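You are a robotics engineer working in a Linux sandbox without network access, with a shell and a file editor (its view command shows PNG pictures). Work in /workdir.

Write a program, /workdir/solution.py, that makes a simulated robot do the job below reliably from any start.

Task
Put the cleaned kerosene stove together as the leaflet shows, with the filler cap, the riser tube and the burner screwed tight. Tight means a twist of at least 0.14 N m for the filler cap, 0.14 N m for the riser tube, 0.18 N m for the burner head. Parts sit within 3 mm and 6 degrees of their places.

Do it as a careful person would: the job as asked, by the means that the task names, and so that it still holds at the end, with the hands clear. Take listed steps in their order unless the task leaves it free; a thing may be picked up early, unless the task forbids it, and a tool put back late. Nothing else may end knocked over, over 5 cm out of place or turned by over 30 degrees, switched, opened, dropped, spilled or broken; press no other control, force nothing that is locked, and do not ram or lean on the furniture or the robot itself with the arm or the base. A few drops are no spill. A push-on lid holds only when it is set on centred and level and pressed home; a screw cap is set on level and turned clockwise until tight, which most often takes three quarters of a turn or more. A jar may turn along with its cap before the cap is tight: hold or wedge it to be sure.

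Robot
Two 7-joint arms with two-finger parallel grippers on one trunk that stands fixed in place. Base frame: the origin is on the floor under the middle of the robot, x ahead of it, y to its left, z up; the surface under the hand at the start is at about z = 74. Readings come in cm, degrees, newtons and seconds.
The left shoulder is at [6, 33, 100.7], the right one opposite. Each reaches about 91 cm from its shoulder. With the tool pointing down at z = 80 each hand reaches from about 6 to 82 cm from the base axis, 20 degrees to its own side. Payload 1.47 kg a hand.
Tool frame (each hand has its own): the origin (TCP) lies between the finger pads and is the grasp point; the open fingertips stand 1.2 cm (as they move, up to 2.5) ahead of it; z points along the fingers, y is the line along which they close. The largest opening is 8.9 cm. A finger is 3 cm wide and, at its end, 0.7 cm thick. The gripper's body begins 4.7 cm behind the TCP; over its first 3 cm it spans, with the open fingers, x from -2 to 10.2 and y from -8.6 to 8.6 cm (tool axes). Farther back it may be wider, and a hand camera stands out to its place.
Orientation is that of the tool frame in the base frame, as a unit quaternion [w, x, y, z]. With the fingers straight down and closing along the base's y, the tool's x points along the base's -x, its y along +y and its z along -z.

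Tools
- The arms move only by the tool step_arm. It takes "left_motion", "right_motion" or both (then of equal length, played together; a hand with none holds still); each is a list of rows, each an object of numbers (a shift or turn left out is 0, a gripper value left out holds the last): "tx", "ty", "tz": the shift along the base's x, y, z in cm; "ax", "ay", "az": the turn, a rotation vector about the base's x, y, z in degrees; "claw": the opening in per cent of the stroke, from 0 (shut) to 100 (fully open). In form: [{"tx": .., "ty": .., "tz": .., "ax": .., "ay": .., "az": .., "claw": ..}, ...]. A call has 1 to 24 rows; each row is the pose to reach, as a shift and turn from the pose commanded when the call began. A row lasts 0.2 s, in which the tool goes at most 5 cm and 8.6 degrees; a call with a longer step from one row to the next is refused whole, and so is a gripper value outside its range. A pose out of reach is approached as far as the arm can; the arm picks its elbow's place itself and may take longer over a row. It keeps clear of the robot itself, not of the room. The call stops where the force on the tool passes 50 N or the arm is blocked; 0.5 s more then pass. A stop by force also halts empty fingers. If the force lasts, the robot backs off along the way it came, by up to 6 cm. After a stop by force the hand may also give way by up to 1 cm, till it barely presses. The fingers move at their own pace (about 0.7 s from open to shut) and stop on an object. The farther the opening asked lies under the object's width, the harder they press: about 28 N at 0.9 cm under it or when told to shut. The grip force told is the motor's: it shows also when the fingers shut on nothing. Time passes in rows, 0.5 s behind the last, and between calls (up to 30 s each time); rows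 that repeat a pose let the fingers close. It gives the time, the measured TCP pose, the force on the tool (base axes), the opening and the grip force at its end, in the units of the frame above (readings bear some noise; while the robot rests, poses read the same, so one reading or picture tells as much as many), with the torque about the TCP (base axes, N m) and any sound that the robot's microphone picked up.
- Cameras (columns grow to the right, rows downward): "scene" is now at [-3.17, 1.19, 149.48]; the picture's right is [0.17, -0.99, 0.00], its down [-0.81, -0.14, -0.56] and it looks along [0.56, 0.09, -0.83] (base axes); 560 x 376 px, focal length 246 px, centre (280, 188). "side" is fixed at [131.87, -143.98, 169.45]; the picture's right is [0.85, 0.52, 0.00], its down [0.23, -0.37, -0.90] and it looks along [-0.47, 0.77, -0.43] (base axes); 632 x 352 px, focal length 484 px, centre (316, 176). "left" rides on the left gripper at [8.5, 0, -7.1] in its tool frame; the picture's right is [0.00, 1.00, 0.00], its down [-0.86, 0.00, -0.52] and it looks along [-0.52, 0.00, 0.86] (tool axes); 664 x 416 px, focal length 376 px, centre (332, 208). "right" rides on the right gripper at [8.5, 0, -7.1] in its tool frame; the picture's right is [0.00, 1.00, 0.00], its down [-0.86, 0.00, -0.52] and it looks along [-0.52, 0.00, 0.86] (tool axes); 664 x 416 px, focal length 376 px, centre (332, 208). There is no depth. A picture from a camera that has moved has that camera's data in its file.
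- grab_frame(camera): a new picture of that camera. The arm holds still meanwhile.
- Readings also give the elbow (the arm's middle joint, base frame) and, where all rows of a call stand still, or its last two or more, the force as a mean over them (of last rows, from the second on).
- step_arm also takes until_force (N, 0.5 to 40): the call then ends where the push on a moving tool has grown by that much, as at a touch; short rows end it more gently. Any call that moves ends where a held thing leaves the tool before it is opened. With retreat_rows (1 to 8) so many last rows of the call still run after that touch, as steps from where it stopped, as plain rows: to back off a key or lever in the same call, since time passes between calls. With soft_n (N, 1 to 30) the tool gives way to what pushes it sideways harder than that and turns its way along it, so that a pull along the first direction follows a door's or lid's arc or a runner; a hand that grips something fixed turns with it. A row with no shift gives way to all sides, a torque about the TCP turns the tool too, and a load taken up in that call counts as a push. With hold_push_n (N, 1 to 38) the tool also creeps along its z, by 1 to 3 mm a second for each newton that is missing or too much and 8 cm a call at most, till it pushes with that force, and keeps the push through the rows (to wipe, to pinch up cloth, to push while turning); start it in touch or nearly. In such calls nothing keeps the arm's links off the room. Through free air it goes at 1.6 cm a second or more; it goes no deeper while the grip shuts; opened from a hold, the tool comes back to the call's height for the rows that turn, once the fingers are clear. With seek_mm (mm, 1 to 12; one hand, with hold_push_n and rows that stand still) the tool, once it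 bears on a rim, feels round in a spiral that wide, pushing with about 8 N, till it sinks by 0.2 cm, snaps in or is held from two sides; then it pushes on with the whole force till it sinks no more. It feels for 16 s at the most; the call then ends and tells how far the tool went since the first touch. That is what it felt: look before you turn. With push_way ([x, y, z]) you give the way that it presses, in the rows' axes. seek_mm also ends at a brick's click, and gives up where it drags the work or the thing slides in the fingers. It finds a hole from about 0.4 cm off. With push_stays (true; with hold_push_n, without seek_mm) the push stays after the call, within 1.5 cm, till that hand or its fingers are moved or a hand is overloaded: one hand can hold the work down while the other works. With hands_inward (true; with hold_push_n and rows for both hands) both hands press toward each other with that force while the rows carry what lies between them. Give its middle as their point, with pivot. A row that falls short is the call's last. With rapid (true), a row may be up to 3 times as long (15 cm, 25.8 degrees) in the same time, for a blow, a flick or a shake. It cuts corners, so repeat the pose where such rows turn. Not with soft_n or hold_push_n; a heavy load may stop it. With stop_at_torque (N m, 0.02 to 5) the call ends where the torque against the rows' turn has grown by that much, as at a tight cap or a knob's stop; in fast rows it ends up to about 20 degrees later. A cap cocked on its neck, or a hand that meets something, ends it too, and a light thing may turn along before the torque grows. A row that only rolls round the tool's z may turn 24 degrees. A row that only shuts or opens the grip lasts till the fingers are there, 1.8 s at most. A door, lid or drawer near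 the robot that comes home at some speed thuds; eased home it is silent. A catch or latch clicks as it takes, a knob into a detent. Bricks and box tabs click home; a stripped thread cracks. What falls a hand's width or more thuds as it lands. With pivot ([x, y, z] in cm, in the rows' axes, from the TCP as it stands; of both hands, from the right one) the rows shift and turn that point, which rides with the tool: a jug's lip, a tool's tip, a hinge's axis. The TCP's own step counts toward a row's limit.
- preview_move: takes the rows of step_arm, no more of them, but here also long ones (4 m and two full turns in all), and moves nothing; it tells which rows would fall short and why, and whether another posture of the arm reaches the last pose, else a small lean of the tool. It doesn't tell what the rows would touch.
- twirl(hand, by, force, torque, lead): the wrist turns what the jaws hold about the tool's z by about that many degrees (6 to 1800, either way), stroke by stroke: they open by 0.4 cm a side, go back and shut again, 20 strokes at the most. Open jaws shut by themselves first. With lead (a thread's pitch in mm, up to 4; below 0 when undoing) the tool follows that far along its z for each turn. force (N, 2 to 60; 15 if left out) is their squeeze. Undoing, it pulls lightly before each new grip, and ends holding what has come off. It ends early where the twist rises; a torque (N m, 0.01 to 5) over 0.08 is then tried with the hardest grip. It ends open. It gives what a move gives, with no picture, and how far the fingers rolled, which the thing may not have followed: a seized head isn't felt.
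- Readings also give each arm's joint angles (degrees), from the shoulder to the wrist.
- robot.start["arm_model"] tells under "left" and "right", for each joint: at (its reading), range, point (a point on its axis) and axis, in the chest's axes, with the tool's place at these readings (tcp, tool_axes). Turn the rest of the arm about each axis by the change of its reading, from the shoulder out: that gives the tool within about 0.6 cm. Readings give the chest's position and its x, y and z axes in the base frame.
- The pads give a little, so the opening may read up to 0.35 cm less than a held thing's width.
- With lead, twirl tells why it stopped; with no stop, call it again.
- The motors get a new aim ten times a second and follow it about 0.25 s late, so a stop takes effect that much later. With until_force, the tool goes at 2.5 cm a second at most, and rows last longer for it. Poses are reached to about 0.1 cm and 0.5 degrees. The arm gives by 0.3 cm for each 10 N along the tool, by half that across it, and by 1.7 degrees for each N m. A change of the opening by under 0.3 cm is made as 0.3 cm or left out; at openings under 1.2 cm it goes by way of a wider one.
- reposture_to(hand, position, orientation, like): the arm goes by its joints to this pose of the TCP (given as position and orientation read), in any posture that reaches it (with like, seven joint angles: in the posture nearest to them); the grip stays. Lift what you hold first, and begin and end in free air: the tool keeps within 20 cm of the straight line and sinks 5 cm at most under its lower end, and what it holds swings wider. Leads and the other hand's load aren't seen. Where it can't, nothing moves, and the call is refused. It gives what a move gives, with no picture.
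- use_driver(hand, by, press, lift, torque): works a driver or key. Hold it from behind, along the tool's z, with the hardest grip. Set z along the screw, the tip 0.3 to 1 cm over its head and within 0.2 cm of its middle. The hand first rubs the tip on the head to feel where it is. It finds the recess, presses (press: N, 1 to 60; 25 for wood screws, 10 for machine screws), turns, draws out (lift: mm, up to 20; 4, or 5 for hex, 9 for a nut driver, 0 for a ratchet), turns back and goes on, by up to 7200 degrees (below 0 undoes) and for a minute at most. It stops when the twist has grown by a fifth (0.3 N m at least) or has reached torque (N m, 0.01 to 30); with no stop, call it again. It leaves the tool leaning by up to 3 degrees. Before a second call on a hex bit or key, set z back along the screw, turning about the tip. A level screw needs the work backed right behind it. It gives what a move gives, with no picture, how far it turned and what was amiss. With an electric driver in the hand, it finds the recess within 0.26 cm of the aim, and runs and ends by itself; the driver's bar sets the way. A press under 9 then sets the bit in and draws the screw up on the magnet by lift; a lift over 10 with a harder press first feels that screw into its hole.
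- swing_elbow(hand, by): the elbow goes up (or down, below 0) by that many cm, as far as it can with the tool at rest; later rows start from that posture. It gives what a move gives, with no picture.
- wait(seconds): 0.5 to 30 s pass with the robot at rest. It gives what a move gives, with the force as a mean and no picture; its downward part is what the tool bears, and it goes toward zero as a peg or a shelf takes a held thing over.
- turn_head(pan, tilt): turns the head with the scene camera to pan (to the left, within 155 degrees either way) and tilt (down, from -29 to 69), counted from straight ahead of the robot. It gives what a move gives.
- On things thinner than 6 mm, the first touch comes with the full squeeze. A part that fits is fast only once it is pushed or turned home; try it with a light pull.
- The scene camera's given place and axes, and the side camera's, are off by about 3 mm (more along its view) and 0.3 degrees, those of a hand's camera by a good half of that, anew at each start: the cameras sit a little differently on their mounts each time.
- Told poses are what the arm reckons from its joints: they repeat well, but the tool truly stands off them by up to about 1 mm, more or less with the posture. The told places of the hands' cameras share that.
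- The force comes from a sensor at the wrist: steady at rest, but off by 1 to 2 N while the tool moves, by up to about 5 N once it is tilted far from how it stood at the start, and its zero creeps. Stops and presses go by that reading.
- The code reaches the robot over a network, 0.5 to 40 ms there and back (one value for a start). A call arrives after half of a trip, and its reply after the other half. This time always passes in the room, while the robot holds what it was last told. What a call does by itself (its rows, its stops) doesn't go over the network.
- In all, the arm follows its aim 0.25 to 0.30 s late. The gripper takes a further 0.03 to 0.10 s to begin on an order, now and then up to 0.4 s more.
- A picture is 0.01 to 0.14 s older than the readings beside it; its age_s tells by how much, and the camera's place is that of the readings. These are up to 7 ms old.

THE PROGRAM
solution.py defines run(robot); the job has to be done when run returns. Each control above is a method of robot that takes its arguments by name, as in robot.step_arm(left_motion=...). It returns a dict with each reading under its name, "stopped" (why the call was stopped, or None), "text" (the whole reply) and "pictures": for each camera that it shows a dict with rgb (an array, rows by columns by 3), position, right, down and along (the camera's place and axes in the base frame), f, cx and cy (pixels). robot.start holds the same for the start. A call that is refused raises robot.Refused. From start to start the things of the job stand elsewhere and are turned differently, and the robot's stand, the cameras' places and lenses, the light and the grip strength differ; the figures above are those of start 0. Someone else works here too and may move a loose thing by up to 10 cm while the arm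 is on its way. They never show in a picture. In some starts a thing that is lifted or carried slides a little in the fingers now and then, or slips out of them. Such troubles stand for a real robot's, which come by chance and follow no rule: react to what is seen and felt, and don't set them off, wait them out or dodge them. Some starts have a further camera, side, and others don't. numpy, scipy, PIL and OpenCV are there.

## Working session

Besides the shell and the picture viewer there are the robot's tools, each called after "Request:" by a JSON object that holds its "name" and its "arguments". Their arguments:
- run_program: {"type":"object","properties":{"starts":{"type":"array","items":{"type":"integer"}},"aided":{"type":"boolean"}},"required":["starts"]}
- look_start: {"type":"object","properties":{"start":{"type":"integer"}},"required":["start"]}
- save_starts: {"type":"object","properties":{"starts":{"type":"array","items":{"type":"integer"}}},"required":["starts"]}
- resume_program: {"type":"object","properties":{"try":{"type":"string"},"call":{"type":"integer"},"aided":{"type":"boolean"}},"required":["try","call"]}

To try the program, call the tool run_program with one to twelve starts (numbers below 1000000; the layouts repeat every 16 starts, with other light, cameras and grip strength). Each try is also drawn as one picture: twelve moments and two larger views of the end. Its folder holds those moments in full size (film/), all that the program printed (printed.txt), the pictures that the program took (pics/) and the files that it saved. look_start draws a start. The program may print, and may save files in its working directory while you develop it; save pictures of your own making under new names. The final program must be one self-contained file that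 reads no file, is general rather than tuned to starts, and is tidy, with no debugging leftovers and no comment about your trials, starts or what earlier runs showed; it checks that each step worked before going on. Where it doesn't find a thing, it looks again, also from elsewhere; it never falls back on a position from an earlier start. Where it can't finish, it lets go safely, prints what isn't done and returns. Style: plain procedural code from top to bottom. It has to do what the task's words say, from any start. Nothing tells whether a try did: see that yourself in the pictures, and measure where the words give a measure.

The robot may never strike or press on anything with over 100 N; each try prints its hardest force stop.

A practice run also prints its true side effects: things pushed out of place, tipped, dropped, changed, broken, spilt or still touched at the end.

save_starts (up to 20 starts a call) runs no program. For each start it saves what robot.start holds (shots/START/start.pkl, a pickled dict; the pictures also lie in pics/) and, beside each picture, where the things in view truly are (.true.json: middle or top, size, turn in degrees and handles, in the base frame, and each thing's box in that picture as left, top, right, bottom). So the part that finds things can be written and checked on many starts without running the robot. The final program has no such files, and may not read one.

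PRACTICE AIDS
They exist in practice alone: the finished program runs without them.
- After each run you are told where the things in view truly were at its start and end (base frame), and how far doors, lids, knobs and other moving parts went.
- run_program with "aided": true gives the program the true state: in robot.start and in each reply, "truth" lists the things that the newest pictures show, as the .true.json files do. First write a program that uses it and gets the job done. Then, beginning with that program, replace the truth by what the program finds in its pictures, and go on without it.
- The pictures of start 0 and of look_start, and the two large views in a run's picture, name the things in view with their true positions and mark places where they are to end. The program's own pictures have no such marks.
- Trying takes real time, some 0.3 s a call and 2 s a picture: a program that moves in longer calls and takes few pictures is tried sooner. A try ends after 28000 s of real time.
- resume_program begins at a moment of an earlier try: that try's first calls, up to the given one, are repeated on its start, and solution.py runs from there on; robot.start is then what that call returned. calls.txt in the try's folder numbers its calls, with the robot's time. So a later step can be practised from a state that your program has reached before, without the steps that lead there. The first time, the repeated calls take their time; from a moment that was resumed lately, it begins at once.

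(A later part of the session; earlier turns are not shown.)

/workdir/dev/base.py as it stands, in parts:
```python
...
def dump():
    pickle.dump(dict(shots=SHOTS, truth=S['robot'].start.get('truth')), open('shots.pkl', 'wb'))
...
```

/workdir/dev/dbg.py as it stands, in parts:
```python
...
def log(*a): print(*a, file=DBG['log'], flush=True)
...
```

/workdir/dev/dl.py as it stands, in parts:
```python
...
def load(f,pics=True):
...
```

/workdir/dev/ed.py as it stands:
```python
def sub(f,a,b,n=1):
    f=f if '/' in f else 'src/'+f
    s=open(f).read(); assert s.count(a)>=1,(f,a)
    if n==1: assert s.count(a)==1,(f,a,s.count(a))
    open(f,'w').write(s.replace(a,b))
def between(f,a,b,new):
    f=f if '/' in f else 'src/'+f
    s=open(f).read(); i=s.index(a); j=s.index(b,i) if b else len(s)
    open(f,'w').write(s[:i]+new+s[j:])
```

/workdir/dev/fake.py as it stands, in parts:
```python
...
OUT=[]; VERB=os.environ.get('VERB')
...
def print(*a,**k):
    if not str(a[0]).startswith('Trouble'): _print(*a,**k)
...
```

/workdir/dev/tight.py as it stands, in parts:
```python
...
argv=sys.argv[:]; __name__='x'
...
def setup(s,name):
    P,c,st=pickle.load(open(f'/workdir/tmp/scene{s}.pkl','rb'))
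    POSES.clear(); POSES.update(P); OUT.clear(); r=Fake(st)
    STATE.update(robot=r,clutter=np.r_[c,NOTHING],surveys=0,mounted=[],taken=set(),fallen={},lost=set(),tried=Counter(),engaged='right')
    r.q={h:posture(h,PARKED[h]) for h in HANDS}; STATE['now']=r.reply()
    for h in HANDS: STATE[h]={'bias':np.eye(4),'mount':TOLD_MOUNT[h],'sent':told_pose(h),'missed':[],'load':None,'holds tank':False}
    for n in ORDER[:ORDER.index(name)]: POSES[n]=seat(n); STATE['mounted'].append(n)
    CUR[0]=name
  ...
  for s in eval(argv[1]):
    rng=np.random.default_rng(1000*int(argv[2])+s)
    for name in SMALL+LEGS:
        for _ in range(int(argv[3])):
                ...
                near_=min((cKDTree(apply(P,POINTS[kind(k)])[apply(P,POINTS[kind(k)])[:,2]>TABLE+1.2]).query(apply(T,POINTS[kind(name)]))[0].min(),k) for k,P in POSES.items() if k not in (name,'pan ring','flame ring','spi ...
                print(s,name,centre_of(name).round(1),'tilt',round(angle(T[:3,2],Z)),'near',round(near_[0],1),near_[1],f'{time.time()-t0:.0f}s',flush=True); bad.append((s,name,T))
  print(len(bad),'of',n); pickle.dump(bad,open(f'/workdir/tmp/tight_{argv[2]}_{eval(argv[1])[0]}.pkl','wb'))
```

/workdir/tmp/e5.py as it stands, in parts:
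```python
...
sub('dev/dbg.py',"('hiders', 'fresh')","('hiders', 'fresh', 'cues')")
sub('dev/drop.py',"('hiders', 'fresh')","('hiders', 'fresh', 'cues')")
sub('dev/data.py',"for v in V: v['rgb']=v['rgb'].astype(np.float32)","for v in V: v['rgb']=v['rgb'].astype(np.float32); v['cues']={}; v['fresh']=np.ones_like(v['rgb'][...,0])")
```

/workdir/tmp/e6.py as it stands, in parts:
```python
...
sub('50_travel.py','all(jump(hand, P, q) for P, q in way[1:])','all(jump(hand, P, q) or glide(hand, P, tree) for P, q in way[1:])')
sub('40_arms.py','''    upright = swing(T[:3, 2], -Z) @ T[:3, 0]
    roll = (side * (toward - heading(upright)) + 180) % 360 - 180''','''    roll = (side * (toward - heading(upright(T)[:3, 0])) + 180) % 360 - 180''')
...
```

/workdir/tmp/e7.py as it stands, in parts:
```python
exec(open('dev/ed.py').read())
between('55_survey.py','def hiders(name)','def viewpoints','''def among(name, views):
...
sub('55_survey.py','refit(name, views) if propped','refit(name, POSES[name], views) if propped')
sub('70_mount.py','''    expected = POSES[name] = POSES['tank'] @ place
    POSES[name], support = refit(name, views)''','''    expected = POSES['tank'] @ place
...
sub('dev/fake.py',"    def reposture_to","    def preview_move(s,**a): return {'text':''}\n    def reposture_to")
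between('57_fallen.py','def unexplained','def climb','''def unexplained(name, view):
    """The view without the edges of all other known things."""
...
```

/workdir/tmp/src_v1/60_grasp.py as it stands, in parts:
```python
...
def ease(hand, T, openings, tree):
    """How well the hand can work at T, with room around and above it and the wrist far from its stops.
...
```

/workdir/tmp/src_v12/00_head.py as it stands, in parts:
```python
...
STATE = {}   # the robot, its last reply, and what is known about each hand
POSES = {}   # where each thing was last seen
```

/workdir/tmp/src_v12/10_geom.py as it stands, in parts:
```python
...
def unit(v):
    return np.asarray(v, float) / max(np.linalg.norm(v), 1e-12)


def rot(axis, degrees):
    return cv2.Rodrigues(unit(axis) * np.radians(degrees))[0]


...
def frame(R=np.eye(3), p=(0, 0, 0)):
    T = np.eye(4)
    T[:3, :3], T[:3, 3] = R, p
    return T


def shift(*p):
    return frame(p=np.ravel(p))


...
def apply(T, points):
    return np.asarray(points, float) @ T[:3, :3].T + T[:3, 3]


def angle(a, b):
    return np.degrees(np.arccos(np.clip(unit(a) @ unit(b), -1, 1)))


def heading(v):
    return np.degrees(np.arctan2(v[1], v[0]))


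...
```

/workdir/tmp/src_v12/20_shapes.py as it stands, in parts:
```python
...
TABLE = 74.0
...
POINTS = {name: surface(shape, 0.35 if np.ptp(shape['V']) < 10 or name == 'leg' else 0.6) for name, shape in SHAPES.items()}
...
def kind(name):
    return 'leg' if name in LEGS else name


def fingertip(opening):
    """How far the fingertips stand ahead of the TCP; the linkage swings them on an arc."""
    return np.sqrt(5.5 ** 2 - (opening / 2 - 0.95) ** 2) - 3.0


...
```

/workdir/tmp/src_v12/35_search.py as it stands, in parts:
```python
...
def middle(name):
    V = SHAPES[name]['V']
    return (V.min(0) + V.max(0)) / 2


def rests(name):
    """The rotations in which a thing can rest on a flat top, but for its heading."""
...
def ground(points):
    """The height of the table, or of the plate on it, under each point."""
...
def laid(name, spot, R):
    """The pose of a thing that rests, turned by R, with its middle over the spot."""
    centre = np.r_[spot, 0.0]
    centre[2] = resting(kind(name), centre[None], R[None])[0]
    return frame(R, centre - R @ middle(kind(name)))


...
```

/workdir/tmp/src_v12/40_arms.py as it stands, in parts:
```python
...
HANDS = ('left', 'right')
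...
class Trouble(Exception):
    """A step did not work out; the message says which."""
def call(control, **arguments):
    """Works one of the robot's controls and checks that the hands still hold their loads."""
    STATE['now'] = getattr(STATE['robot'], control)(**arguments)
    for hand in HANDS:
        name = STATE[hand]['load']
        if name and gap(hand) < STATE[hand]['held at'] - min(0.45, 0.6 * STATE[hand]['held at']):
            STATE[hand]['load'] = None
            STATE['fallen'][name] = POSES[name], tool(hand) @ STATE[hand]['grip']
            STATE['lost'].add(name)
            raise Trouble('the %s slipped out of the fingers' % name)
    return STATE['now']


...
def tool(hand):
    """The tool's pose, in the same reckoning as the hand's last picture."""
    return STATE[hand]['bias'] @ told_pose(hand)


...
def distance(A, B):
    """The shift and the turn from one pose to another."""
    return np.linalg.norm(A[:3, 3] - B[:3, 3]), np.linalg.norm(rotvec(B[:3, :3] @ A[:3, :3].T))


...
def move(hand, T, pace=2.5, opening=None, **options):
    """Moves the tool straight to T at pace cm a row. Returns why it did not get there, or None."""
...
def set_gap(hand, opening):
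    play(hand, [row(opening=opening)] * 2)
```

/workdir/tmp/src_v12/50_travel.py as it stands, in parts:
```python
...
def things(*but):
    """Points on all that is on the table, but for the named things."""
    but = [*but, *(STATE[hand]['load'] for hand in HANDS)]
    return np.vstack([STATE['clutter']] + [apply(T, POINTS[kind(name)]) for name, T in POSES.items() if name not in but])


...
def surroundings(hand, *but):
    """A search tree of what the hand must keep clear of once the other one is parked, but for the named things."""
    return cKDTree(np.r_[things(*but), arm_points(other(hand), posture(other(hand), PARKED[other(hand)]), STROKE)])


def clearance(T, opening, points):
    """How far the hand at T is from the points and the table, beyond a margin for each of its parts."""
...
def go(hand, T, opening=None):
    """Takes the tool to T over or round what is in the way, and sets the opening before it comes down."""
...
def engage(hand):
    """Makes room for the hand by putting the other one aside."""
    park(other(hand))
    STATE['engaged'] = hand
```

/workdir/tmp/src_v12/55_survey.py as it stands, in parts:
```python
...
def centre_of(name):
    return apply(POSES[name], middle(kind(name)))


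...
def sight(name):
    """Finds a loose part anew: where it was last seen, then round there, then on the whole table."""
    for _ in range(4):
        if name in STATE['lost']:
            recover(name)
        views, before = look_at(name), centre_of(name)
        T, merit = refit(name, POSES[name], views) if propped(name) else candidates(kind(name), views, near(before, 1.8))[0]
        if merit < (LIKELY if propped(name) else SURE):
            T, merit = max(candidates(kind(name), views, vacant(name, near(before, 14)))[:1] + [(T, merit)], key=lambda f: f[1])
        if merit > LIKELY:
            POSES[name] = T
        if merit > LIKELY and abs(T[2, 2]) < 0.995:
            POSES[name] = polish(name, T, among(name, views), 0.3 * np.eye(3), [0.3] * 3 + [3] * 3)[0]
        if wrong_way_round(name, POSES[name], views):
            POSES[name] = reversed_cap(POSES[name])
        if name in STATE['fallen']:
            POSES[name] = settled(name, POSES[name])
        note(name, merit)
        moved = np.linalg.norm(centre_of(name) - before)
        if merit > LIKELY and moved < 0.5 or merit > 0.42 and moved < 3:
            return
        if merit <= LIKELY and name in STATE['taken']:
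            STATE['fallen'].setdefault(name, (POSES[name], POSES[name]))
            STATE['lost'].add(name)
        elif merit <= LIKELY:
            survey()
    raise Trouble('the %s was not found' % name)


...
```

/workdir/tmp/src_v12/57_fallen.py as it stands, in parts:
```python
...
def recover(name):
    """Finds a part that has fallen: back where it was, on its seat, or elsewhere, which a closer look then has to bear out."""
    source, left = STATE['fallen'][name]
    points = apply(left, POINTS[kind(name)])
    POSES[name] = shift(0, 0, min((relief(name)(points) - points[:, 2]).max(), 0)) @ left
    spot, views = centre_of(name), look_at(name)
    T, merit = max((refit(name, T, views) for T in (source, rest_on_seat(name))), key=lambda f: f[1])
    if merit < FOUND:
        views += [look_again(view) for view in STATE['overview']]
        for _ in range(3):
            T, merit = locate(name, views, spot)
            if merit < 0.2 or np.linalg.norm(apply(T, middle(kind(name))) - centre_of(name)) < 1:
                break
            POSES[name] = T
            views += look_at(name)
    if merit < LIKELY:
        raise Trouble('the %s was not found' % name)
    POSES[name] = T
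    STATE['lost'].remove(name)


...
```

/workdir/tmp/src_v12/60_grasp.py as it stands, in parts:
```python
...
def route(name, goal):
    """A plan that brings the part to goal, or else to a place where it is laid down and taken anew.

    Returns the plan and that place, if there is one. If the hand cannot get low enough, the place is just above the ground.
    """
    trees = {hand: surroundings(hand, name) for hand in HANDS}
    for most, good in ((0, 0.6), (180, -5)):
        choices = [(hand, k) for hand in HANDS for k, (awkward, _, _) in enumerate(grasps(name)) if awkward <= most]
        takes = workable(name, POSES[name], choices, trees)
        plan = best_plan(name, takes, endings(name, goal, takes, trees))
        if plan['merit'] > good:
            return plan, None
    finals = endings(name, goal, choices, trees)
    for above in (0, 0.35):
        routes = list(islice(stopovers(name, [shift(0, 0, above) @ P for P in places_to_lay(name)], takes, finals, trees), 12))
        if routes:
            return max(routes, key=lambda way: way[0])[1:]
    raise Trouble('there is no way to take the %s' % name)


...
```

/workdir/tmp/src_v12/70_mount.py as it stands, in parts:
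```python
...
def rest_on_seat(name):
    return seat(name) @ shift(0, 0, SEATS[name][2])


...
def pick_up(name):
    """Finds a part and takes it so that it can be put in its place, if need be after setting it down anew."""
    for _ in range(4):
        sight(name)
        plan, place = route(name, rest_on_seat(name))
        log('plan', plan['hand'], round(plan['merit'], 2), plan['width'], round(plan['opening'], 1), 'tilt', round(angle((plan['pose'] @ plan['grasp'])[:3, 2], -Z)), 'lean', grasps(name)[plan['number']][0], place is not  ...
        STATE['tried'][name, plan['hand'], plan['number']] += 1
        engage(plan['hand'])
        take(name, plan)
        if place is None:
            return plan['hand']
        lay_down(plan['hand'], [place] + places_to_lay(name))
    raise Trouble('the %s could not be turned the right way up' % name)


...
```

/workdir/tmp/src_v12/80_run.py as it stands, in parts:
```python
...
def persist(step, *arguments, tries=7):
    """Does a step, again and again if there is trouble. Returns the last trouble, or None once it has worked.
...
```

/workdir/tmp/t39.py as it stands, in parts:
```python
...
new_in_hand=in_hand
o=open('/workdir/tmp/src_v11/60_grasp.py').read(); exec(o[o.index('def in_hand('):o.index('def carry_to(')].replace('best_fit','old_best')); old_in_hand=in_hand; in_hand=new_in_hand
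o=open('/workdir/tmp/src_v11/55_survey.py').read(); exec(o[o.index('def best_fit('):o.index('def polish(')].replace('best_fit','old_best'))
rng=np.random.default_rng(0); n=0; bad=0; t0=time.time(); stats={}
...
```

```bash
cd /workdir && export OMP_NUM_THREADS=1 && python3 - <<'E'
exec(open('dev/ed.py').read())
sub('dev/tight.py',"flush=True); bad.append((s,name,T))","flush=True); bad.append((s,name,T)); pickle.dump(bad,open(f'/workdir/tmp/tight_{argv[2]}_{eval(argv[1])[0]}.pkl','wb'))")
sub('dev/tight.py',"    rng=np.random.default_rng(1000*int(argv[2])+s)\n","    rng=np.random.default_rng(1000*int(argv[2])+s); print('layout',s,n,flush=True)\n")
E
(nohup python3 dev/tight.py "list(range(0,16))" 1 2 > tmp/tight0.txt 2>&1 &) ; sleep 2
cat > src/65_nudge.py <<'E'
# ----------------------------------------------------- parts in a tight spot

SHUT = 0.2


def ways_into_the_open(name):
    """The level shifts that a part is free to make, each with a merit for the room that it gains and the middle that it nears."""
    points, others = apply(POSES[name], POINTS[kind(name)][::4]), things(name)
    tree = cKDTree(others[others[:, 2] > points[:, 2].min() + 0.4])

    def room(way, most):
        return np.minimum(tree.query(points + way, distance_upper_bound=most)[0], most).mean()

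    ways = [rot(Z, a) @ X * length for a in range(0, 360, 20) for length in (3, 6)]
    return [(room(way, 5) + room(way + 10 * Z, 12) - np.linalg.norm((centre_of(name) + way)[:2] - (45, 0)) / 3, way)
            for way in ways if all(room(way * share, 1) > room(0, 1) - 0.02 for share in np.linspace(0, 1, 8))]


def behind(points, target, R, way):
    """The tool pose, turned by R, from which the lowest edge of the shut fingers goes the way to the target and meets the points."""
    edge = np.r_[-np.clip(5 * R[2, :2], -1, 1) * (1.55, 0.8), fingertip(SHUT)]
    poses = [frame(R, target - R @ edge - back * unit(way)) for back in np.arange(0, 12, 0.4)]
    return next((T for P, T in zip(poses, poses[1:]) if clearance(P, SHUT, points) > 0), None)


def plan_push(name):
    """Chooses a hand, a tool pose behind a part, and a push from there that brings the part into the open."""
    chance, points, pushes = np.random.default_rng(), apply(POSES[name], POINTS[kind(name)]), []
    trees, crowd = {hand: surroundings(hand, name) for hand in HANDS}, cKDTree(things())
    for merit, way in ways_into_the_open(name):
        for lean, azimuth, roll, up in chance.uniform(0, (60, 360, 360, 1), (80, 4)):
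            target = (centre_of(name) + chance.choice(points)) / 2
            target[2] = max(points[:, 2].min(), TABLE) + 0.25 + up * np.ptp(points[:, 2]) / 3
            aside = np.linalg.norm(np.cross(target - centre_of(name), unit(way))[2])
            pushes.append((merit - lean / 20 - aside / 2, way, target, rot(Z, azimuth) @ rot(Y, 180 - lean) @ rot(Z, roll)))
    for _, way, target, R in sorted(pushes, key=lambda push: -push[0]):
        T = behind(points, target, R, way)
        for hand in HANDS if T is not None else ():
            if all(ease(hand, shift(share * way) @ T, [SHUT], trees[hand] if share else crowd) is not None for share in (0, 1, 0.5)):
                return hand, T, way
    raise Trouble('there is no way to take the %s' % name)


def nudge(name):
    """Pushes a part that cannot be taken where it lies into the open. It has to be looked for afterward."""
    hand, T, way = plan_push(name)
    log('push', hand, T[:3, 3], T[:3, 2], way)
    engage(hand)
    go(hand, T @ shift(0, 0, -5), SHUT)
    move(hand, shift(0, 0, -0.3) @ T, 1.0, until_force=3)
    start = tool(hand)
    if distance(start, T)[0] < 0.6:
        move(hand, shift(way + 0.1 * Z) @ start, 0.5, until_force=6)
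    STATE['fallen'][name] = [], shift(tool(hand)[:3, 3] - start[:3, 3]) @ POSES[name]
    STATE['lost'].add(name)
    move(hand, shift(-0.4 * unit(way)) @ tool(hand) @ shift(0, 0, -5))
E
python3 - <<'E'
exec(open('dev/ed.py').read())
sub('40_arms.py',"STATE['fallen'][name] = POSES[name], tool","STATE['fallen'][name] = [POSES[name]], tool")
sub('55_survey.py',"setdefault(name, (POSES[name], POSES[name]))","setdefault(name, ([POSES[name]], POSES[name]))")
sub('57_fallen.py',"    source, left = STATE","    sources, left = STATE")
sub('57_fallen.py',"for T in (source, rest_on_seat(name)))","for T in (*sources, rest_on_seat(name)))")
sub('dev/drop.py',"STATE['fallen'][name] = POSES[name], tool","STATE['fallen'][name] = [POSES[name]], tool")
sub('60_grasp.py',"""    raise Trouble('there is no way to take the %s' % name)
""","""    return None, None
""")
sub('60_grasp.py',"""    Returns the plan and that place, if there is one. If the hand cannot get low enough, the place is just above the ground.""",
"""    Returns the plan and that place, or None for either. If the hand cannot get low enough, the place is just above the ground.""")
sub('70_mount.py',"""        plan, place = route(name, rest_on_seat(name))
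""","""        plan, place = route(name, rest_on_seat(name))
        if plan is None:
            nudge(name)
            continue
""")
sub('70_mount.py',"if need be after setting it down anew","if need be after pushing it or setting it down anew")
sub('70_mount.py',"could not be turned the right way up","could not be taken in a way that suits its place")
E
sleep 420; cat tmp/tight0.txt
```

```text
layout 0 0
0 pump plunger [62.5 25.5 75.2] tilt 90 near 7.7 tank 11s
0 first leg [39.6 34.4 75. ] tilt 90 near 0.8 rack 2s
layout 1 20
1 riser tube [ 37.1 -11.3  75.3] tilt 90 near 1.7 burner head 19s
```

```bash
cd /workdir && export OMP_NUM_THREADS=1 && cat > dev/tight2.py <<'E'
# the cases that tight.py found, run through the kinematic stand-in
import sys
av=sys.argv[:]; sys.argv=sys.argv[:1]
exec(open('/workdir/dev/tight.py').read())
_log=log
def log(*a):
    _log(a[0],*a[1:])
    if a[0]=='push': OUT.append(f"(push {a[1][0]} tilt {angle(a[3],-Z):.0f} z {a[2][2]:.1f} way {a[4][:2].round(1)} {time.time()-T0[0]:.0f}s)")
def recover(name):
    P=STATE['fallen'][name][1]; POSES[name]=laid(name,apply(P,middle(kind(name)))[:2],P[:3,:3]); STATE['lost'].remove(name)
def wrong_way_round(*a): return False
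_pp=plan_push; T0=[0]
def plan_push(name): T0[0]=time.time(); return _pp(name)
cases=[c for f in sorted(glob.glob(av[1])) for c in pickle.load(open(f,'rb'))]
for i,(s,name,T) in list(enumerate(cases))[eval(av[2]) if av[2:] else slice(None)]:
    setup(s,name); POSES[name]=T; STATE['taken'].add(name); STATE['fallen'][name]=[T],T; t0=time.time(); c=centre_of(name)
    print(i,s,name,c.round(1),persist(mount,name,tries=3),' '.join(OUT),f'{time.time()-t0:.0f}s',flush=True)
E
python3 - <<'E'
import sys; sys.argv=sys.argv[:1]
exec(open('/workdir/dev/tight.py').read())
name='pump plunger'; setup(4,name)
R=[r for r in rests(name) if abs(r[2,2])<.3][0]
pickle.dump([(4,name,laid(name,[29.38,30.19],rot(Z,heading([-0.27,0.96,0]))@R))],open('tmp/tight_0_196.pkl','wb'))
E
timeout 560 python3 dev/tight2.py 'tmp/tight_*.pkl'; cat tmp/tight0.txt
```

```text
0 4 pump plunger [29.4 30.2 75.1] None (push l tilt 27 z 77.6 way [-5.6  2.1] 6s) (q4 171 pump p) [pump pl l m-0.71 w2.38 t44 L160] (q4 167 pump p) 34s
1 0 pump plunger [62.5 25.5 75.2] None (push l tilt 21 z 77.8 way [-1.5 -2.6] 2s) 
   GO FAIL ['mount', 'pick_up', 'nudge'] from [58.8 25.5 92.7] [ 0.07  0.   -1.  ] [ -11.   12.   21.  110.   -6.   54. -167.] to [63.  27.2 82.4] [ 0.32  0.16 -0.93] [ 46.93  27.94 -39.19 120.56  11.17  20.72 156.69]
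      rises [(92.7, 2.8, 4.7), (95.7, 2.8, 6.3), (98.7, 2.8, 8.3), (102.7, 2.8, 11.4), (107.7, 2.8, 41.6), (113.7, 2.8, 47.6), (120.7, 2.8, 45.9)]
      falls [(82.4, 0.59, 3.3), (85.4, 0.94, 3.3), (88.4, 0.81, 3.3), (92.4, 0.59, 4.0)] 
   !! the left hand did not get through (push l tilt 40 z 77.7 way [-1.  -5.9] 2s) 183s
2 0 first leg [39.6 34.4 75. ] None (push l tilt 47 z 77.7 way [-5.6  2.1] 4s) (push l tilt 26 z 78.0 way [3.  5.2] 3s) [first l l m-0.82 w0.98 t0 L90] 38s
layout 0 0
0 pump plunger [62.5 25.5 75.2] tilt 90 near 7.7 tank 11s
0 first leg [39.6 34.4 75. ] tilt 90 near 0.8 rack 2s
layout 1 20
1 riser tube [ 37.1 -11.3  75.3] tilt 90 near 1.7 burner head 19s
1 riser tube [ 44.4 -11.4  76.1] tilt 90 near 3.3 tank 20s
1 flame ring [43.8 -9.5 74.9] tilt 0 near 0.4 tank 23s
1 first leg [66.8 29.5 75. ] tilt 90 near 1.8 rack 2s
layout 2 40
2 filler cap [ 44.  -24.5  76.2] tilt 90 near 0.8 flame cap 19s
2 riser tube [35.9  7.  75.3] tilt 90 near 2.1 tank 16s
2 second leg [47.1 23.5 75. ] tilt 90 near 1.5 rack 2s
layout 3 60
3 filler cap [54.7  0.3 74.8] tilt 180 near 0.6 tank 16s
```

```bash
cd /workdir && python3 - <<'E'
exec(open('dev/ed.py').read())
sub('65_nudge.py',"""    go(hand, T @ shift(0, 0, -5), SHUT)
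""","""    set_gap(hand, SHUT)
    go(hand, T @ shift(0, 0, -5))
""")
E
for s in 187 194 195; do echo "=== $s"; grep -n "TROUBLE" runs/038_start$s/log.txt; done; n=$(grep -n "first leg did not go in" runs/038_start194/log.txt | head -1 | cut -d: -f1); sed -n "$((n-75)),$((n+3))p" runs/038_start194/log.txt | cut -c1-150
```

```text
=== 187
416:TROUBLE the stove has been moved
517:TROUBLE the fingers missed the flame ring
=== 194
623:TROUBLE the first leg did not go in
681:TROUBLE the first leg did not go in
=== 195
55:TROUBLE the filler cap slipped out of the fingers
783:TROUBLE the pan ring did not go in
414 look left
415 step l  p[ 54.07  21.18 103.54] f[ 0.4  0.3 -0.8] m[-0.03  0.07  0.  ] g8.88/0 
416 repo l  p[ 58.14  36.52 103.53] f[ 0.6 -0.2 -0.1] m[ 0.02  0.08 -0.04] g8.88/0 
417 step l  p[ 58.16  36.52 100.48] f[ 0.2 -0.2  0. ] m[ 0.02  0.03 -0.02] g8.88/0 
418 look left
  seen first leg 0.53 [48.37 30.71 84.3 ] tilt 1.6 96.2
plan left 0.77 0.48 2.5 tilt 2 lean 0 False
419 repo l  p[48.51 29.38 98.81] f[ 0.4 -0.2  0.1] m[ 0.02  0.06 -0.02] g8.88/0 
420 step l  p[48.53 29.4  98.81] f[ 0.5 -0.2  0. ] m[ 0.01  0.08 -0.02] g3.48/0 
421 step l  p[48.52 29.37 95.75] f[ 0.5 -0.1  0.1] m[ 0.01  0.08 -0.01] g3.48/0 
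422 look left
  last look 0.59 [ 0.05 -0.03 -0.05] 0.2
423 step l  p[48.55 29.27 94.28] f[ 0.6 -0.3  0.1] m[ 0.03  0.08 -0.01] g2.48/0 
424 step l {'until_force': 4} p[48.58 29.15 90.75] f[ 0.7 -0.3  0.2] m[ 0.03  0.1  -0.01] g2.48/0 
425 step l  p[48.58 29.15 90.76] f[ 0.5 -0.1  0.3] m[ 0.02  0.08 -0.01] g0.48/20 
took first leg True 0.48 0.48 [-0.04  0.02  0.02]
426 step l  p[48.57 29.26 96.77] f[ 0.5 -0.2 -0.8] m[ 0.02  0.08 -0.02] g0.48/20 
427 step l  p[48.55 29.27 99.8 ] f[ 0.6 -0.1 -0.8] m[ 0.    0.09 -0.02] g0.48/20 
428 repo l  p[ 35.31  18.48 110.47] f[ 0.5 -0.2 -0.7] m[ 0.02  0.07 -0.02] g0.48/19 
429 repo l  p[ 41.4    2.51 106.14] f[ 0.3 -0.1 -0.6] m[ 0.    0.05 -0.01] g0.48/20 
430 step l  p[ 41.36   2.53 100.14] f[ 0.5  0.  -0.7] m[-0.01  0.08 -0.02] g0.48/19 
431 look left
in hand 0.69 [ 0.03 -0.01 -0.05] [-0.18  0.14 -0.59]
432 step l  p[ 41.43   2.52 103.17] f[ 0.2  0.  -0.9] m[-0.01  0.03 -0.02] g0.48/20 
433 repo l  p[ 41.42   2.53 103.18] f[ 0.4  0.  -0.8] m[-0.01  0.07 -0.01] g0.48/20 
434 step l  p[ 41.35   2.55 100.18] f[ 0.4 -0.2 -0.7] m[ 0.02  0.06 -0.01] g0.48/20 
435 look left
in hand 0.69 [-0.17 -0.    0.06] [ 0.02 -2.35  0.09]
  seen tank 0.38 [47.52  9.39 79.37] tilt 0.0 168.9
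436 step l  p[ 41.47   2.56 100.66] f[ 0.3 -0.2 -0.9] m[ 0.01  0.06 -0.01] g0.48/20 
437 step l {'until_force': 3} p[41.53  2.55 95.15] f[0.1 0.  0. ] m[-0.01  0.08 -0.02] g0.48/19 stopped in row 16 (left hand): the force on the tool c
  lowered 3.52
438 step l  p[41.36  2.65 95.53] f[ 0.3 -0.3 -0.8] m[ 0.03  0.04 -0.02] g0.48/20 
439 step l {'until_force': 3} p[41.38  2.64 95.13] f[ 0.4 -0.2 -0.4] m[ 0.06  0.09 -0.01] g0.48/20 stopped in row 3 (left hand): the force on the tool
  lowered 3.5
440 step l  p[41.58  2.63 95.52] f[ 0.2 -0.2 -0.9] m[ 0.01  0.03 -0.02] g0.48/20 
441 step l {'until_force': 3} p[41.54  2.58 95.13] f[ 0.4 -0.1 -0.3] m[ 0.04  0.07 -0.02] g0.52/20 stopped in row 3 (left hand): the force on the tool
  lowered 3.5
442 step l  p[41.67  2.78 95.5 ] f[ 0.3  0.  -1. ] m[-0.01  0.05 -0.02] g0.48/20 
443 step l {'until_force': 3} p[41.65  2.78 95.13] f[ 0.4 -0.1 -0.2] m[ 0.03  0.09 -0.02] g0.48/20 stopped in row 3 (left hand): the force on the tool
  lowered 3.5
444 step l  p[41.33  2.38 95.5 ] f[ 0.5 -0.1 -0.8] m[ 0.01  0.08 -0.01] g0.48/20 
445 step l {'until_force': 3} p[41.32  2.38 95.1 ] f[0.4 0.3 0.4] m[-0.02  0.13 -0.01] g0.52/20 stopped in row 3 (left hand): the force on the tool ch
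  lowered 3.47
446 step l  p[41.29  2.77 95.48] f[ 0.5 -0.2 -0.7] m[ 0.03  0.07 -0.01] g0.48/20 
447 step l {'until_force': 3} p[41.28  2.74 95.11] f[ 0.2 -0.1  0.5] m[ 0.04  0.08 -0.02] g0.48/19 stopped in row 3 (left hand): the force on the tool
  lowered 3.48
448 step l  p[41.59  2.52 95.48] f[ 0.3 -0.1 -0.7] m[ 0.    0.05 -0.01] g0.48/20 
449 step l {'until_force': 3} p[41.6   2.52 95.09] f[-0.1  0.   0.4] m[ 0.04  0.06 -0.01] g0.48/20 stopped in row 3 (left hand): the force on the tool
  lowered 3.46
450 step l  p[41.61  2.86 95.52] f[ 0.4 -0.2 -0.8] m[ 0.02  0.07 -0.02] g0.48/20 
451 step l {'until_force': 3} p[41.66  2.85 95.1 ] f[0.4 0.  0.1] m[ 0.03  0.11 -0.02] g0.48/20 stopped in row 3 (left hand): the force on the tool ch
  lowered 3.47
452 step l  p[41.35  2.34 95.48] f[ 0.5 -0.1 -0.6] m[ 0.    0.08 -0.02] g0.48/20 
453 step l {'until_force': 3} p[41.37  2.32 95.06] f[0.  0.  0.3] m[ 0.04  0.06 -0.02] g0.48/19 stopped in row 3 (left hand): the force on the tool ch
  lowered 3.43
454 step l  p[41.68  2.76 95.53] f[ 0.3 -0.2 -0.7] m[ 0.01  0.04 -0.02] g0.48/20 
455 step l {'until_force': 3} p[41.7   2.73 95.08] f[ 0.2 -0.1  0.3] m[ 0.05  0.09 -0.02] g0.48/20 stopped in row 4 (left hand): the force on the tool
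  lowered 3.45
456 step l  p[41.19  2.47 95.57] f[ 0.5 -0.2 -0.8] m[ 0.02  0.08 -0.02] g0.48/20 
457 step l {'until_force': 3} p[41.26  2.45 95.07] f[ 0.2 -0.1  0.2] m[ 0.02  0.06 -0.02] g0.48/20 stopped in row 3 (left hand): the force on the tool
  lowered 3.44
458 step l  p[41.76  3.01 95.53] f[ 0.3 -0.3 -0.8] m[ 0.04  0.05 -0.02] g0.48/20 
459 step l {'until_force': 3} p[41.8   3.01 95.06] f[ 0.2 -0.1  0.3] m[ 0.06  0.09 -0.02] g0.48/20 stopped in row 3 (left hand): the force on the tool
  lowered 3.43
460 step l  p[41.11  2.17 95.55] f[ 0.4 -0.3 -0.8] m[ 0.03  0.06 -0.02] g0.48/20 
461 step l {'until_force': 3} p[41.12  2.15 95.06] f[0.3 0.1 0.3] m[ 0.02  0.1  -0.01] g0.52/20 stopped in row 4 (left hand): the force on the tool ch
  lowered 3.43
462 step l  p[41.22  2.81 95.52] f[ 0.4 -0.2 -0.8] m[ 0.02  0.05 -0.02] g0.48/19 
463 step l {'until_force': 3} p[41.24  2.81 95.06] f[ 0.3 -0.1  0.4] m[ 0.03  0.06 -0.02] g0.48/20 stopped in row 3 (left hand): the force on the tool
  lowered 3.43
464 step l  p[41.69  2.43 95.53] f[ 0.3 -0.2 -0.7] m[ 0.01  0.05 -0.02] g0.48/20 
465 step l {'until_force': 3} p[41.68  2.43 95.04] f[ 0.4 -0.2  0.4] m[ 0.04  0.1  -0.02] g0.48/20 stopped in row 3 (left hand): the force on the tool
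  lowered 3.41
466 step l  p[ 41.66   2.44 100.57] f[ 0.4 -0.2 -0.9] m[ 0.02  0.07 -0.02] g0.48/19 
TROUBLE the first leg did not go in
467 step l  p[ 41.65   2.46 103.56] f[ 0.6 -0.2 -0.8] m[ 0.02  0.09 -0.03] g0.48/20 
468 repo l  p[ 41.34   2.59 103.12] f[ 0.6  0.  -1. ] m[-0.01  0.09 -0.02] g0.48/20 
469 step l  p[ 41.35   2.65 100.11] f[ 0.4  0.  -0.8] m[-0.01  0.06 -0.02] g0.48/20 
```

```bash
cd /workdir && sed -n "624,640p;678,725p" runs/038_start194/log.txt | cut -c1-150 | grep -v "^  lowered"; cat dev/show.py dev/crop.py
```

```text
467 step l  p[ 41.65   2.46 103.56] f[ 0.6 -0.2 -0.8] m[ 0.02  0.09 -0.03] g0.48/20 
468 repo l  p[ 41.34   2.59 103.12] f[ 0.6  0.  -1. ] m[-0.01  0.09 -0.02] g0.48/20 
469 step l  p[ 41.35   2.65 100.11] f[ 0.4  0.  -0.8] m[-0.01  0.06 -0.02] g0.48/20 
470 look left
in hand 0.59 [ 0.08  0.   -0.13] [ 0.06  0.2  -0.21]
471 step l  p[ 41.33   2.66 103.14] f[ 0.6 -0.3 -0.9] m[ 0.02  0.09 -0.02] g0.48/20 
472 repo l  p[ 41.36   2.55 103.  ] f[ 0.6 -0.3 -0.9] m[ 0.03  0.1  -0.02] g0.48/20 
473 step l  p[ 41.37   2.51 100.01] f[ 0.4 -0.2 -0.8] m[ 0.03  0.07 -0.01] g0.48/20 
474 look left
in hand 0.68 [-0.05 -0.    0.04] [-0.01  0.02  0.17]
  seen tank 0.4 [47.55  9.41 79.35] tilt 0.0 168.8
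475 step l  p[ 41.47   2.54 100.44] f[ 0.5 -0.4 -0.8] m[ 0.04  0.07 -0.02] g0.48/20 
476 step l {'until_force': 3} p[41.47  2.6  95.06] f[0.4 0.2 0.4] m[ 0.03  0.13 -0.01] g0.48/20 stopped in row 16 (left hand): the force on the tool c
477 step l  p[41.36  2.58 95.41] f[ 0.5 -0.3 -1. ] m[ 0.03  0.07 -0.02] g0.48/20 
478 step l {'until_force': 3} p[41.38  2.6  95.05] f[ 0.3 -0.2  0.3] m[ 0.05  0.1  -0.01] g0.48/19 stopped in row 3 (left hand): the force on the tool
504 step l {'until_force': 3} p[41.65  2.42 94.97] f[0.4 0.  0.4] m[ 0.03  0.12 -0.01] g0.48/19 stopped in row 3 (left hand): the force on the tool ch
505 step l  p[ 41.62   2.4  100.51] f[ 0.5 -0.4 -1.1] m[ 0.06  0.08 -0.02] g0.48/20 
TROUBLE the first leg did not go in
506 step l  p[ 41.58   2.36 103.54] f[ 0.4 -0.1 -1.1] m[ 0.01  0.06 -0.02] g0.48/20 
507 repo l  p[ 41.36   2.58 103.05] f[ 0.5 -0.2 -1. ] m[ 0.02  0.07 -0.01] g0.48/20 
508 step l  p[41.35  2.6  99.98] f[ 0.4 -0.1 -1. ] m[ 0.01  0.05 -0.01] g0.48/19 
509 look left
in hand 0.62 [ 0.06  0.   -0.15] [ 0.01  0.1  -0.16]
510 step l  p[ 41.41   2.62 102.97] f[ 0.5 -0.2 -1. ] m[ 0.02  0.06 -0.02] g0.48/19 
511 repo l  p[ 41.39   2.56 102.89] f[ 0.2 -0.3 -0.8] m[ 0.04  0.02 -0.02] g0.48/20 
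512 step l  p[41.42  2.57 99.92] f[ 0.5 -0.4 -1. ] m[ 0.05  0.07 -0.02] g0.48/20 
513 look left
in hand 0.69 [-0.02 -0.01  0.01] [-0.05 -0.06  1.07]
  seen tank 0.39 [47.56  9.39 79.34] tilt 0.0 168.8
514 step l  p[ 41.41   2.58 100.25] f[ 0.4 -0.3 -1.1] m[ 0.02  0.06 -0.02] g0.48/20 
515 step l {'until_force': 3} p[41.51  2.51 94.94] f[ 0.5 -0.1 -0.3] m[ 0.    0.08 -0.02] g0.48/20 stopped in row 16 (left hand): the force on the too
516 step l  p[41.37  2.65 95.35] f[ 0.2 -0.4 -0.9] m[ 0.04  0.03 -0.02] g0.48/20 
517 step l {'until_force': 3} p[41.38  2.65 94.93] f[ 0.2 -0.4  0.2] m[ 0.06  0.07 -0.02] g0.48/20 stopped in row 3 (left hand): the force on the tool
518 step l  p[41.45  2.45 95.33] f[ 0.4 -0.2 -1. ] m[ 0.01  0.07 -0.02] g0.48/20 
519 step l {'until_force': 3} p[41.49  2.43 94.95] f[0.1 0.  0.1] m[ 0.03  0.1  -0.01] g0.48/20 stopped in row 3 (left hand): the force on the tool ch
520 step l  p[41.6   2.75 95.32] f[ 0.3 -0.3 -0.9] m[ 0.03  0.04 -0.02] g0.48/20 
521 step l {'until_force': 3} p[41.63  2.81 94.94] f[ 0.3  0.  -0.1] m[ 0.01  0.06 -0.02] g0.48/20 stopped in row 3 (left hand): the force on the tool
522 step l  p[41.27  2.34 95.34] f[ 0.2 -0.1 -0.9] m[ 0.01  0.04 -0.02] g0.48/19 
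523 step l {'until_force': 3} p[41.29  2.34 94.93] f[ 0.  -0.1  0. ] m[ 0.01  0.03 -0.02] g0.48/20 stopped in row 3 (left hand): the force on the tool
524 step l  p[41.3   2.64 95.27] f[ 0.4 -0.2 -1. ] m[ 0.02  0.05 -0.02] g0.48/20 
525 step l {'until_force': 3} p[41.29  2.64 94.91] f[0.2 0.1 0.4] m[ 0.02  0.08 -0.02] g0.48/20 stopped in row 3 (left hand): the force on the tool ch
526 step l  p[41.57  2.45 95.29] f[ 0.3 -0.2 -0.9] m[ 0.02  0.05 -0.02] g0.48/20 
527 step l {'until_force': 3} p[41.6   2.42 94.91] f[ 0.2  0.  -0.1] m[ 0.01  0.06 -0.02] g0.48/20 stopped in row 3 (left hand): the force on the tool
528 step l  p[41.56  2.89 95.31] f[ 0.2 -0.1 -1.1] m[ 0.    0.03 -0.02] g0.48/19 
529 step l {'until_force': 3} p[41.55  2.86 94.91] f[ 0.4 -0.2  0. ] m[ 0.06  0.1  -0.02] g0.48/20 stopped in row 3 (left hand): the force on the tool
530 step l  p[41.31  2.27 95.34] f[ 0.3 -0.1 -0.9] m[ 0.    0.05 -0.02] g0.48/20 
531 step l {'until_force': 3} p[41.34  2.26 94.89] f[ 0.1  0.  -0.1] m[ 0.    0.03 -0.02] g0.52/20 stopped in row 3 (left hand): the force on the tool
532 step l  p[41.73  2.77 95.27] f[ 0.3 -0.1 -1. ] m[ 0.    0.04 -0.02] g0.48/20 
533 step l {'until_force': 3} p[41.71  2.75 94.9 ] f[ 0.2 -0.1 -0.2] m[ 0.01  0.04 -0.02] g0.48/20 stopped in row 3 (left hand): the force on the tool
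534 step l  p[41.14  2.35 95.3 ] f[ 0.4 -0.1 -0.9] m[ 0.01  0.07 -0.02] g0.48/20 
535 step l {'until_force': 3} p[41.16  2.32 94.87] f[ 0.1  0.  -1. ] m[-0.01  0.02 -0.01] g0.52/20 stopped in row 3 (left hand): the force on the tool
exec(open('/workdir/dev/data.py').read())
run=glob.glob('/workdir/runs/'+sys.argv[1]+'*')[0]; ims=[];lab=[]
for a in sys.argv[2:]:
    k,*rest=a.split(':'); v,poses,load=pickle.load(open(f'{run}/v{int(k):03d}.pkl','rb'))
    v['rgb']=cv2.imdecode(v['rgb'],1).astype(np.float32); fing=[(finger_shape(v['gap']),v['tool']),(knuckle_shape(v['gap']),v['tool'])]
    items=[(SHAPES[kind(n)],T) for n,T in poses.items() if inside(v,project(v,apply(T,POINTS[kind(n)]))[0]).any()]
    v['hiders']=fing; v['fresh']=np.ones_like(v['rgb'][...,0]); v['mutual']=True
    if rest and rest[0]=='raw': items=[]; rest=rest[1:]
    if rest:
        c=np.array(eval(rest[0]),float); ims.append(overlay(v,items,c=c[:2],half=(c[2],c[2]*.75),scale=520/2/c[2],spacing=4))
    else: ims.append(overlay(v,items,c=np.array([332,208.]),half=(277,208),scale=520/2/277,spacing=5))
    lab.append(k)
sheet(ims,3,'/workdir/tmp/a.png',lab)
# usage: crop.py RUN "part" k k k ... : crops round the part, raw, 4 per row
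exec(open('/workdir/dev/data.py').read())
run=glob.glob('/workdir/runs/'+sys.argv[1]+'*')[0]; name=sys.argv[2]; ims=[]
for k in sys.argv[3:]:
    v,poses,load=pickle.load(open(f'{run}/v{int(k):03d}.pkl','rb')); rgb=cv2.imdecode(v['rgb'],1)
    u,d=project(v,apply(poses[name],middle(kind(name)))); h=max(np.ptp(SHAPES[kind(name)]['V'],axis=0).max()*0.9*v['f']/d,20)
    im=cv2.warpAffine(rgb,np.array([[150/h,0,150-u[0]*150/h],[0,150/h,150-u[1]*150/h]]),(300,300),flags=cv2.INTER_CUBIC)
    cv2.putText(im,f"{k} {angle(poses[name][:3,2],Z):.0f}",(4,16),0,0.55,(255,255,255),1); ims.append(im)
while len(ims)%4: ims.append(0*ims[0])
cv2.imwrite('/workdir/tmp/a.png',np.vstack([np.hstack(ims[i:i+4]) for i in range(0,len(ims),4)])[...,::-1])
```

```bash
cd /workdir && export OMP_NUM_THREADS=1 && sed -n "726,765p" runs/038_start194/log.txt | cut -c1-130; python3 dev/show.py 038_start194 431 435 513 "431:(332,300,110)" "435:(332,300,110)" "513:(332,300,110)"
```

```text
536 step l  p[41.78  3.03 95.25] f[ 0.6 -0.2 -1. ] m[ 0.02  0.09 -0.02] g0.48/20 
537 step l {'until_force': 3} p[41.84  3.02 94.9 ] f[ 0.3 -0.1 -0.1] m[ 0.03  0.07 -0.02] g0.48/19 stopped in row 3 (left hand): t
  lowered 3.51
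538 step l  p[41.01  2.11 95.27] f[ 0.2  0.2 -0.9] m[-0.03  0.04 -0.02] g0.48/20 
539 step l {'until_force': 3} p[41.06  2.12 92.36] f[ 0.3 -0.1 -0.8] m[ 0.05  0.03 -0.02] g0.48/20 stopped in row 10 (left hand): 
  lowered 0.97
540 step l {'until_force': 8} p[41.14  2.18 91.26] f[0.2 0.5 0.5] m[ 0.04  0.09 -0.03] g0.48/19 stopped in row 6 (left hand): the 
  lowered -0.13
541 step l  p[41.07  2.17 91.27] f[0.4 0.1 0. ] m[-0.02  0.06 -0.02] g1.40/0 
542 step l  p[40.87  1.99 96.28] f[ 0.4 -0.1 -0.1] m[ 0.01  0.07 -0.02] g1.40/0 
== checkpoint put first leg call 542 t 962.4 08:27:54
543 step l  p[40.79  1.97 99.26] f[ 0.5  0.2 -0.4] m[-0.03  0.06 -0.03] g1.40/0 
544 repo l  p[ 44.72  14.75 101.49] f[ 0.3 -0.3  0.4] m[ 0.05  0.04 -0.04] g1.40/0 
545 step l  p[ 44.7   14.87 101.5 ] f[ 0.2 -0.4  0.4] m[ 0.06  0.02 -0.04] g8.88/0 
546 look left
547 repo l  p[ 53.52   1.67 101.55] f[-0.1  0.3 -0.4] m[-0.05  0.   -0.01] g8.88/0 
548 look left
  seen tank 0.46 [47.49  9.38 79.38] tilt 0.0 169.1
CHECK first leg 0.55 [-0.05 -0.04 -0.01] 1.3
== checkpoint done first leg call 548 t 971.1 08:28:06
549 repo l  p[ 53.48  34.12 103.54] f[ 0.1  0.2 -0.1] m[-0.03  0.02 -0.01] g8.88/0 
550 step l  p[ 53.5   34.02 100.53] f[-0.1  0.2 -0.1] m[-0.04 -0.01 -0.01] g8.88/0 
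551 look left
552 repo l  p[ 46.61  19.74 100.52] f[ 0.1  0.4 -0.6] m[-0.04  0.02 -0.01] g8.88/0 
553 look left
  seen second leg 0.55 [42.89 30.12 84.25] tilt 1.5 97.1
plan left 0.48 0.48 2.5 tilt 1 lean 0 False
554 repo l  p[43.1  28.73 98.79] f[ 0.4  0.3 -0.2] m[-0.05  0.06 -0.02] g8.88/0 
555 step l  p[43.15 28.73 98.8 ] f[ 0.2 -0.1 -0.3] m[-0.01  0.02 -0.02] g3.44/0 
556 step l  p[43.1  28.74 95.76] f[ 0.4  0.  -0.2] m[-0.01  0.06 -0.02] g3.44/0 
557 look left
  last look 0.57 [ 0.03  0.01 -0.02] 1.0
558 step l  p[43.05 28.82 94.31] f[ 0.4  0.3 -0.2] m[-0.06  0.05 -0.02] g2.52/0 
559 step l {'until_force': 4} p[43.1  28.75 90.74] f[ 0.2 -0.1 -0.1] m[ 0.01  0.02 -0.02] g2.52/0 
560 step l  p[43.11 28.72 90.83] f[0.5 0.  0. ] m[-0.01  0.04 -0.03] g0.52/20 
took second leg True 0.52 0.48 [ 0.    0.01 -0.03]
561 step l  p[43.12 28.87 96.9 ] f[ 0.2  0.  -1.1] m[-0.02  0.02 -0.03] g0.48/20 
562 step l  p[43.13 28.86 99.89] f[ 0.4  0.  -1.1] m[-0.01  0.06 -0.03] g0.48/20 
563 repo l  p[ 56.49   7.75 103.17] f[ 0.4  0.1 -1. ] m[-0.02  0.05 -0.04] g0.48/20 
564 step l  p[ 56.51   7.74 100.19] f[ 0.1  0.  -0.8] m[-0.01  0.02 -0.02] g0.48/20 
```

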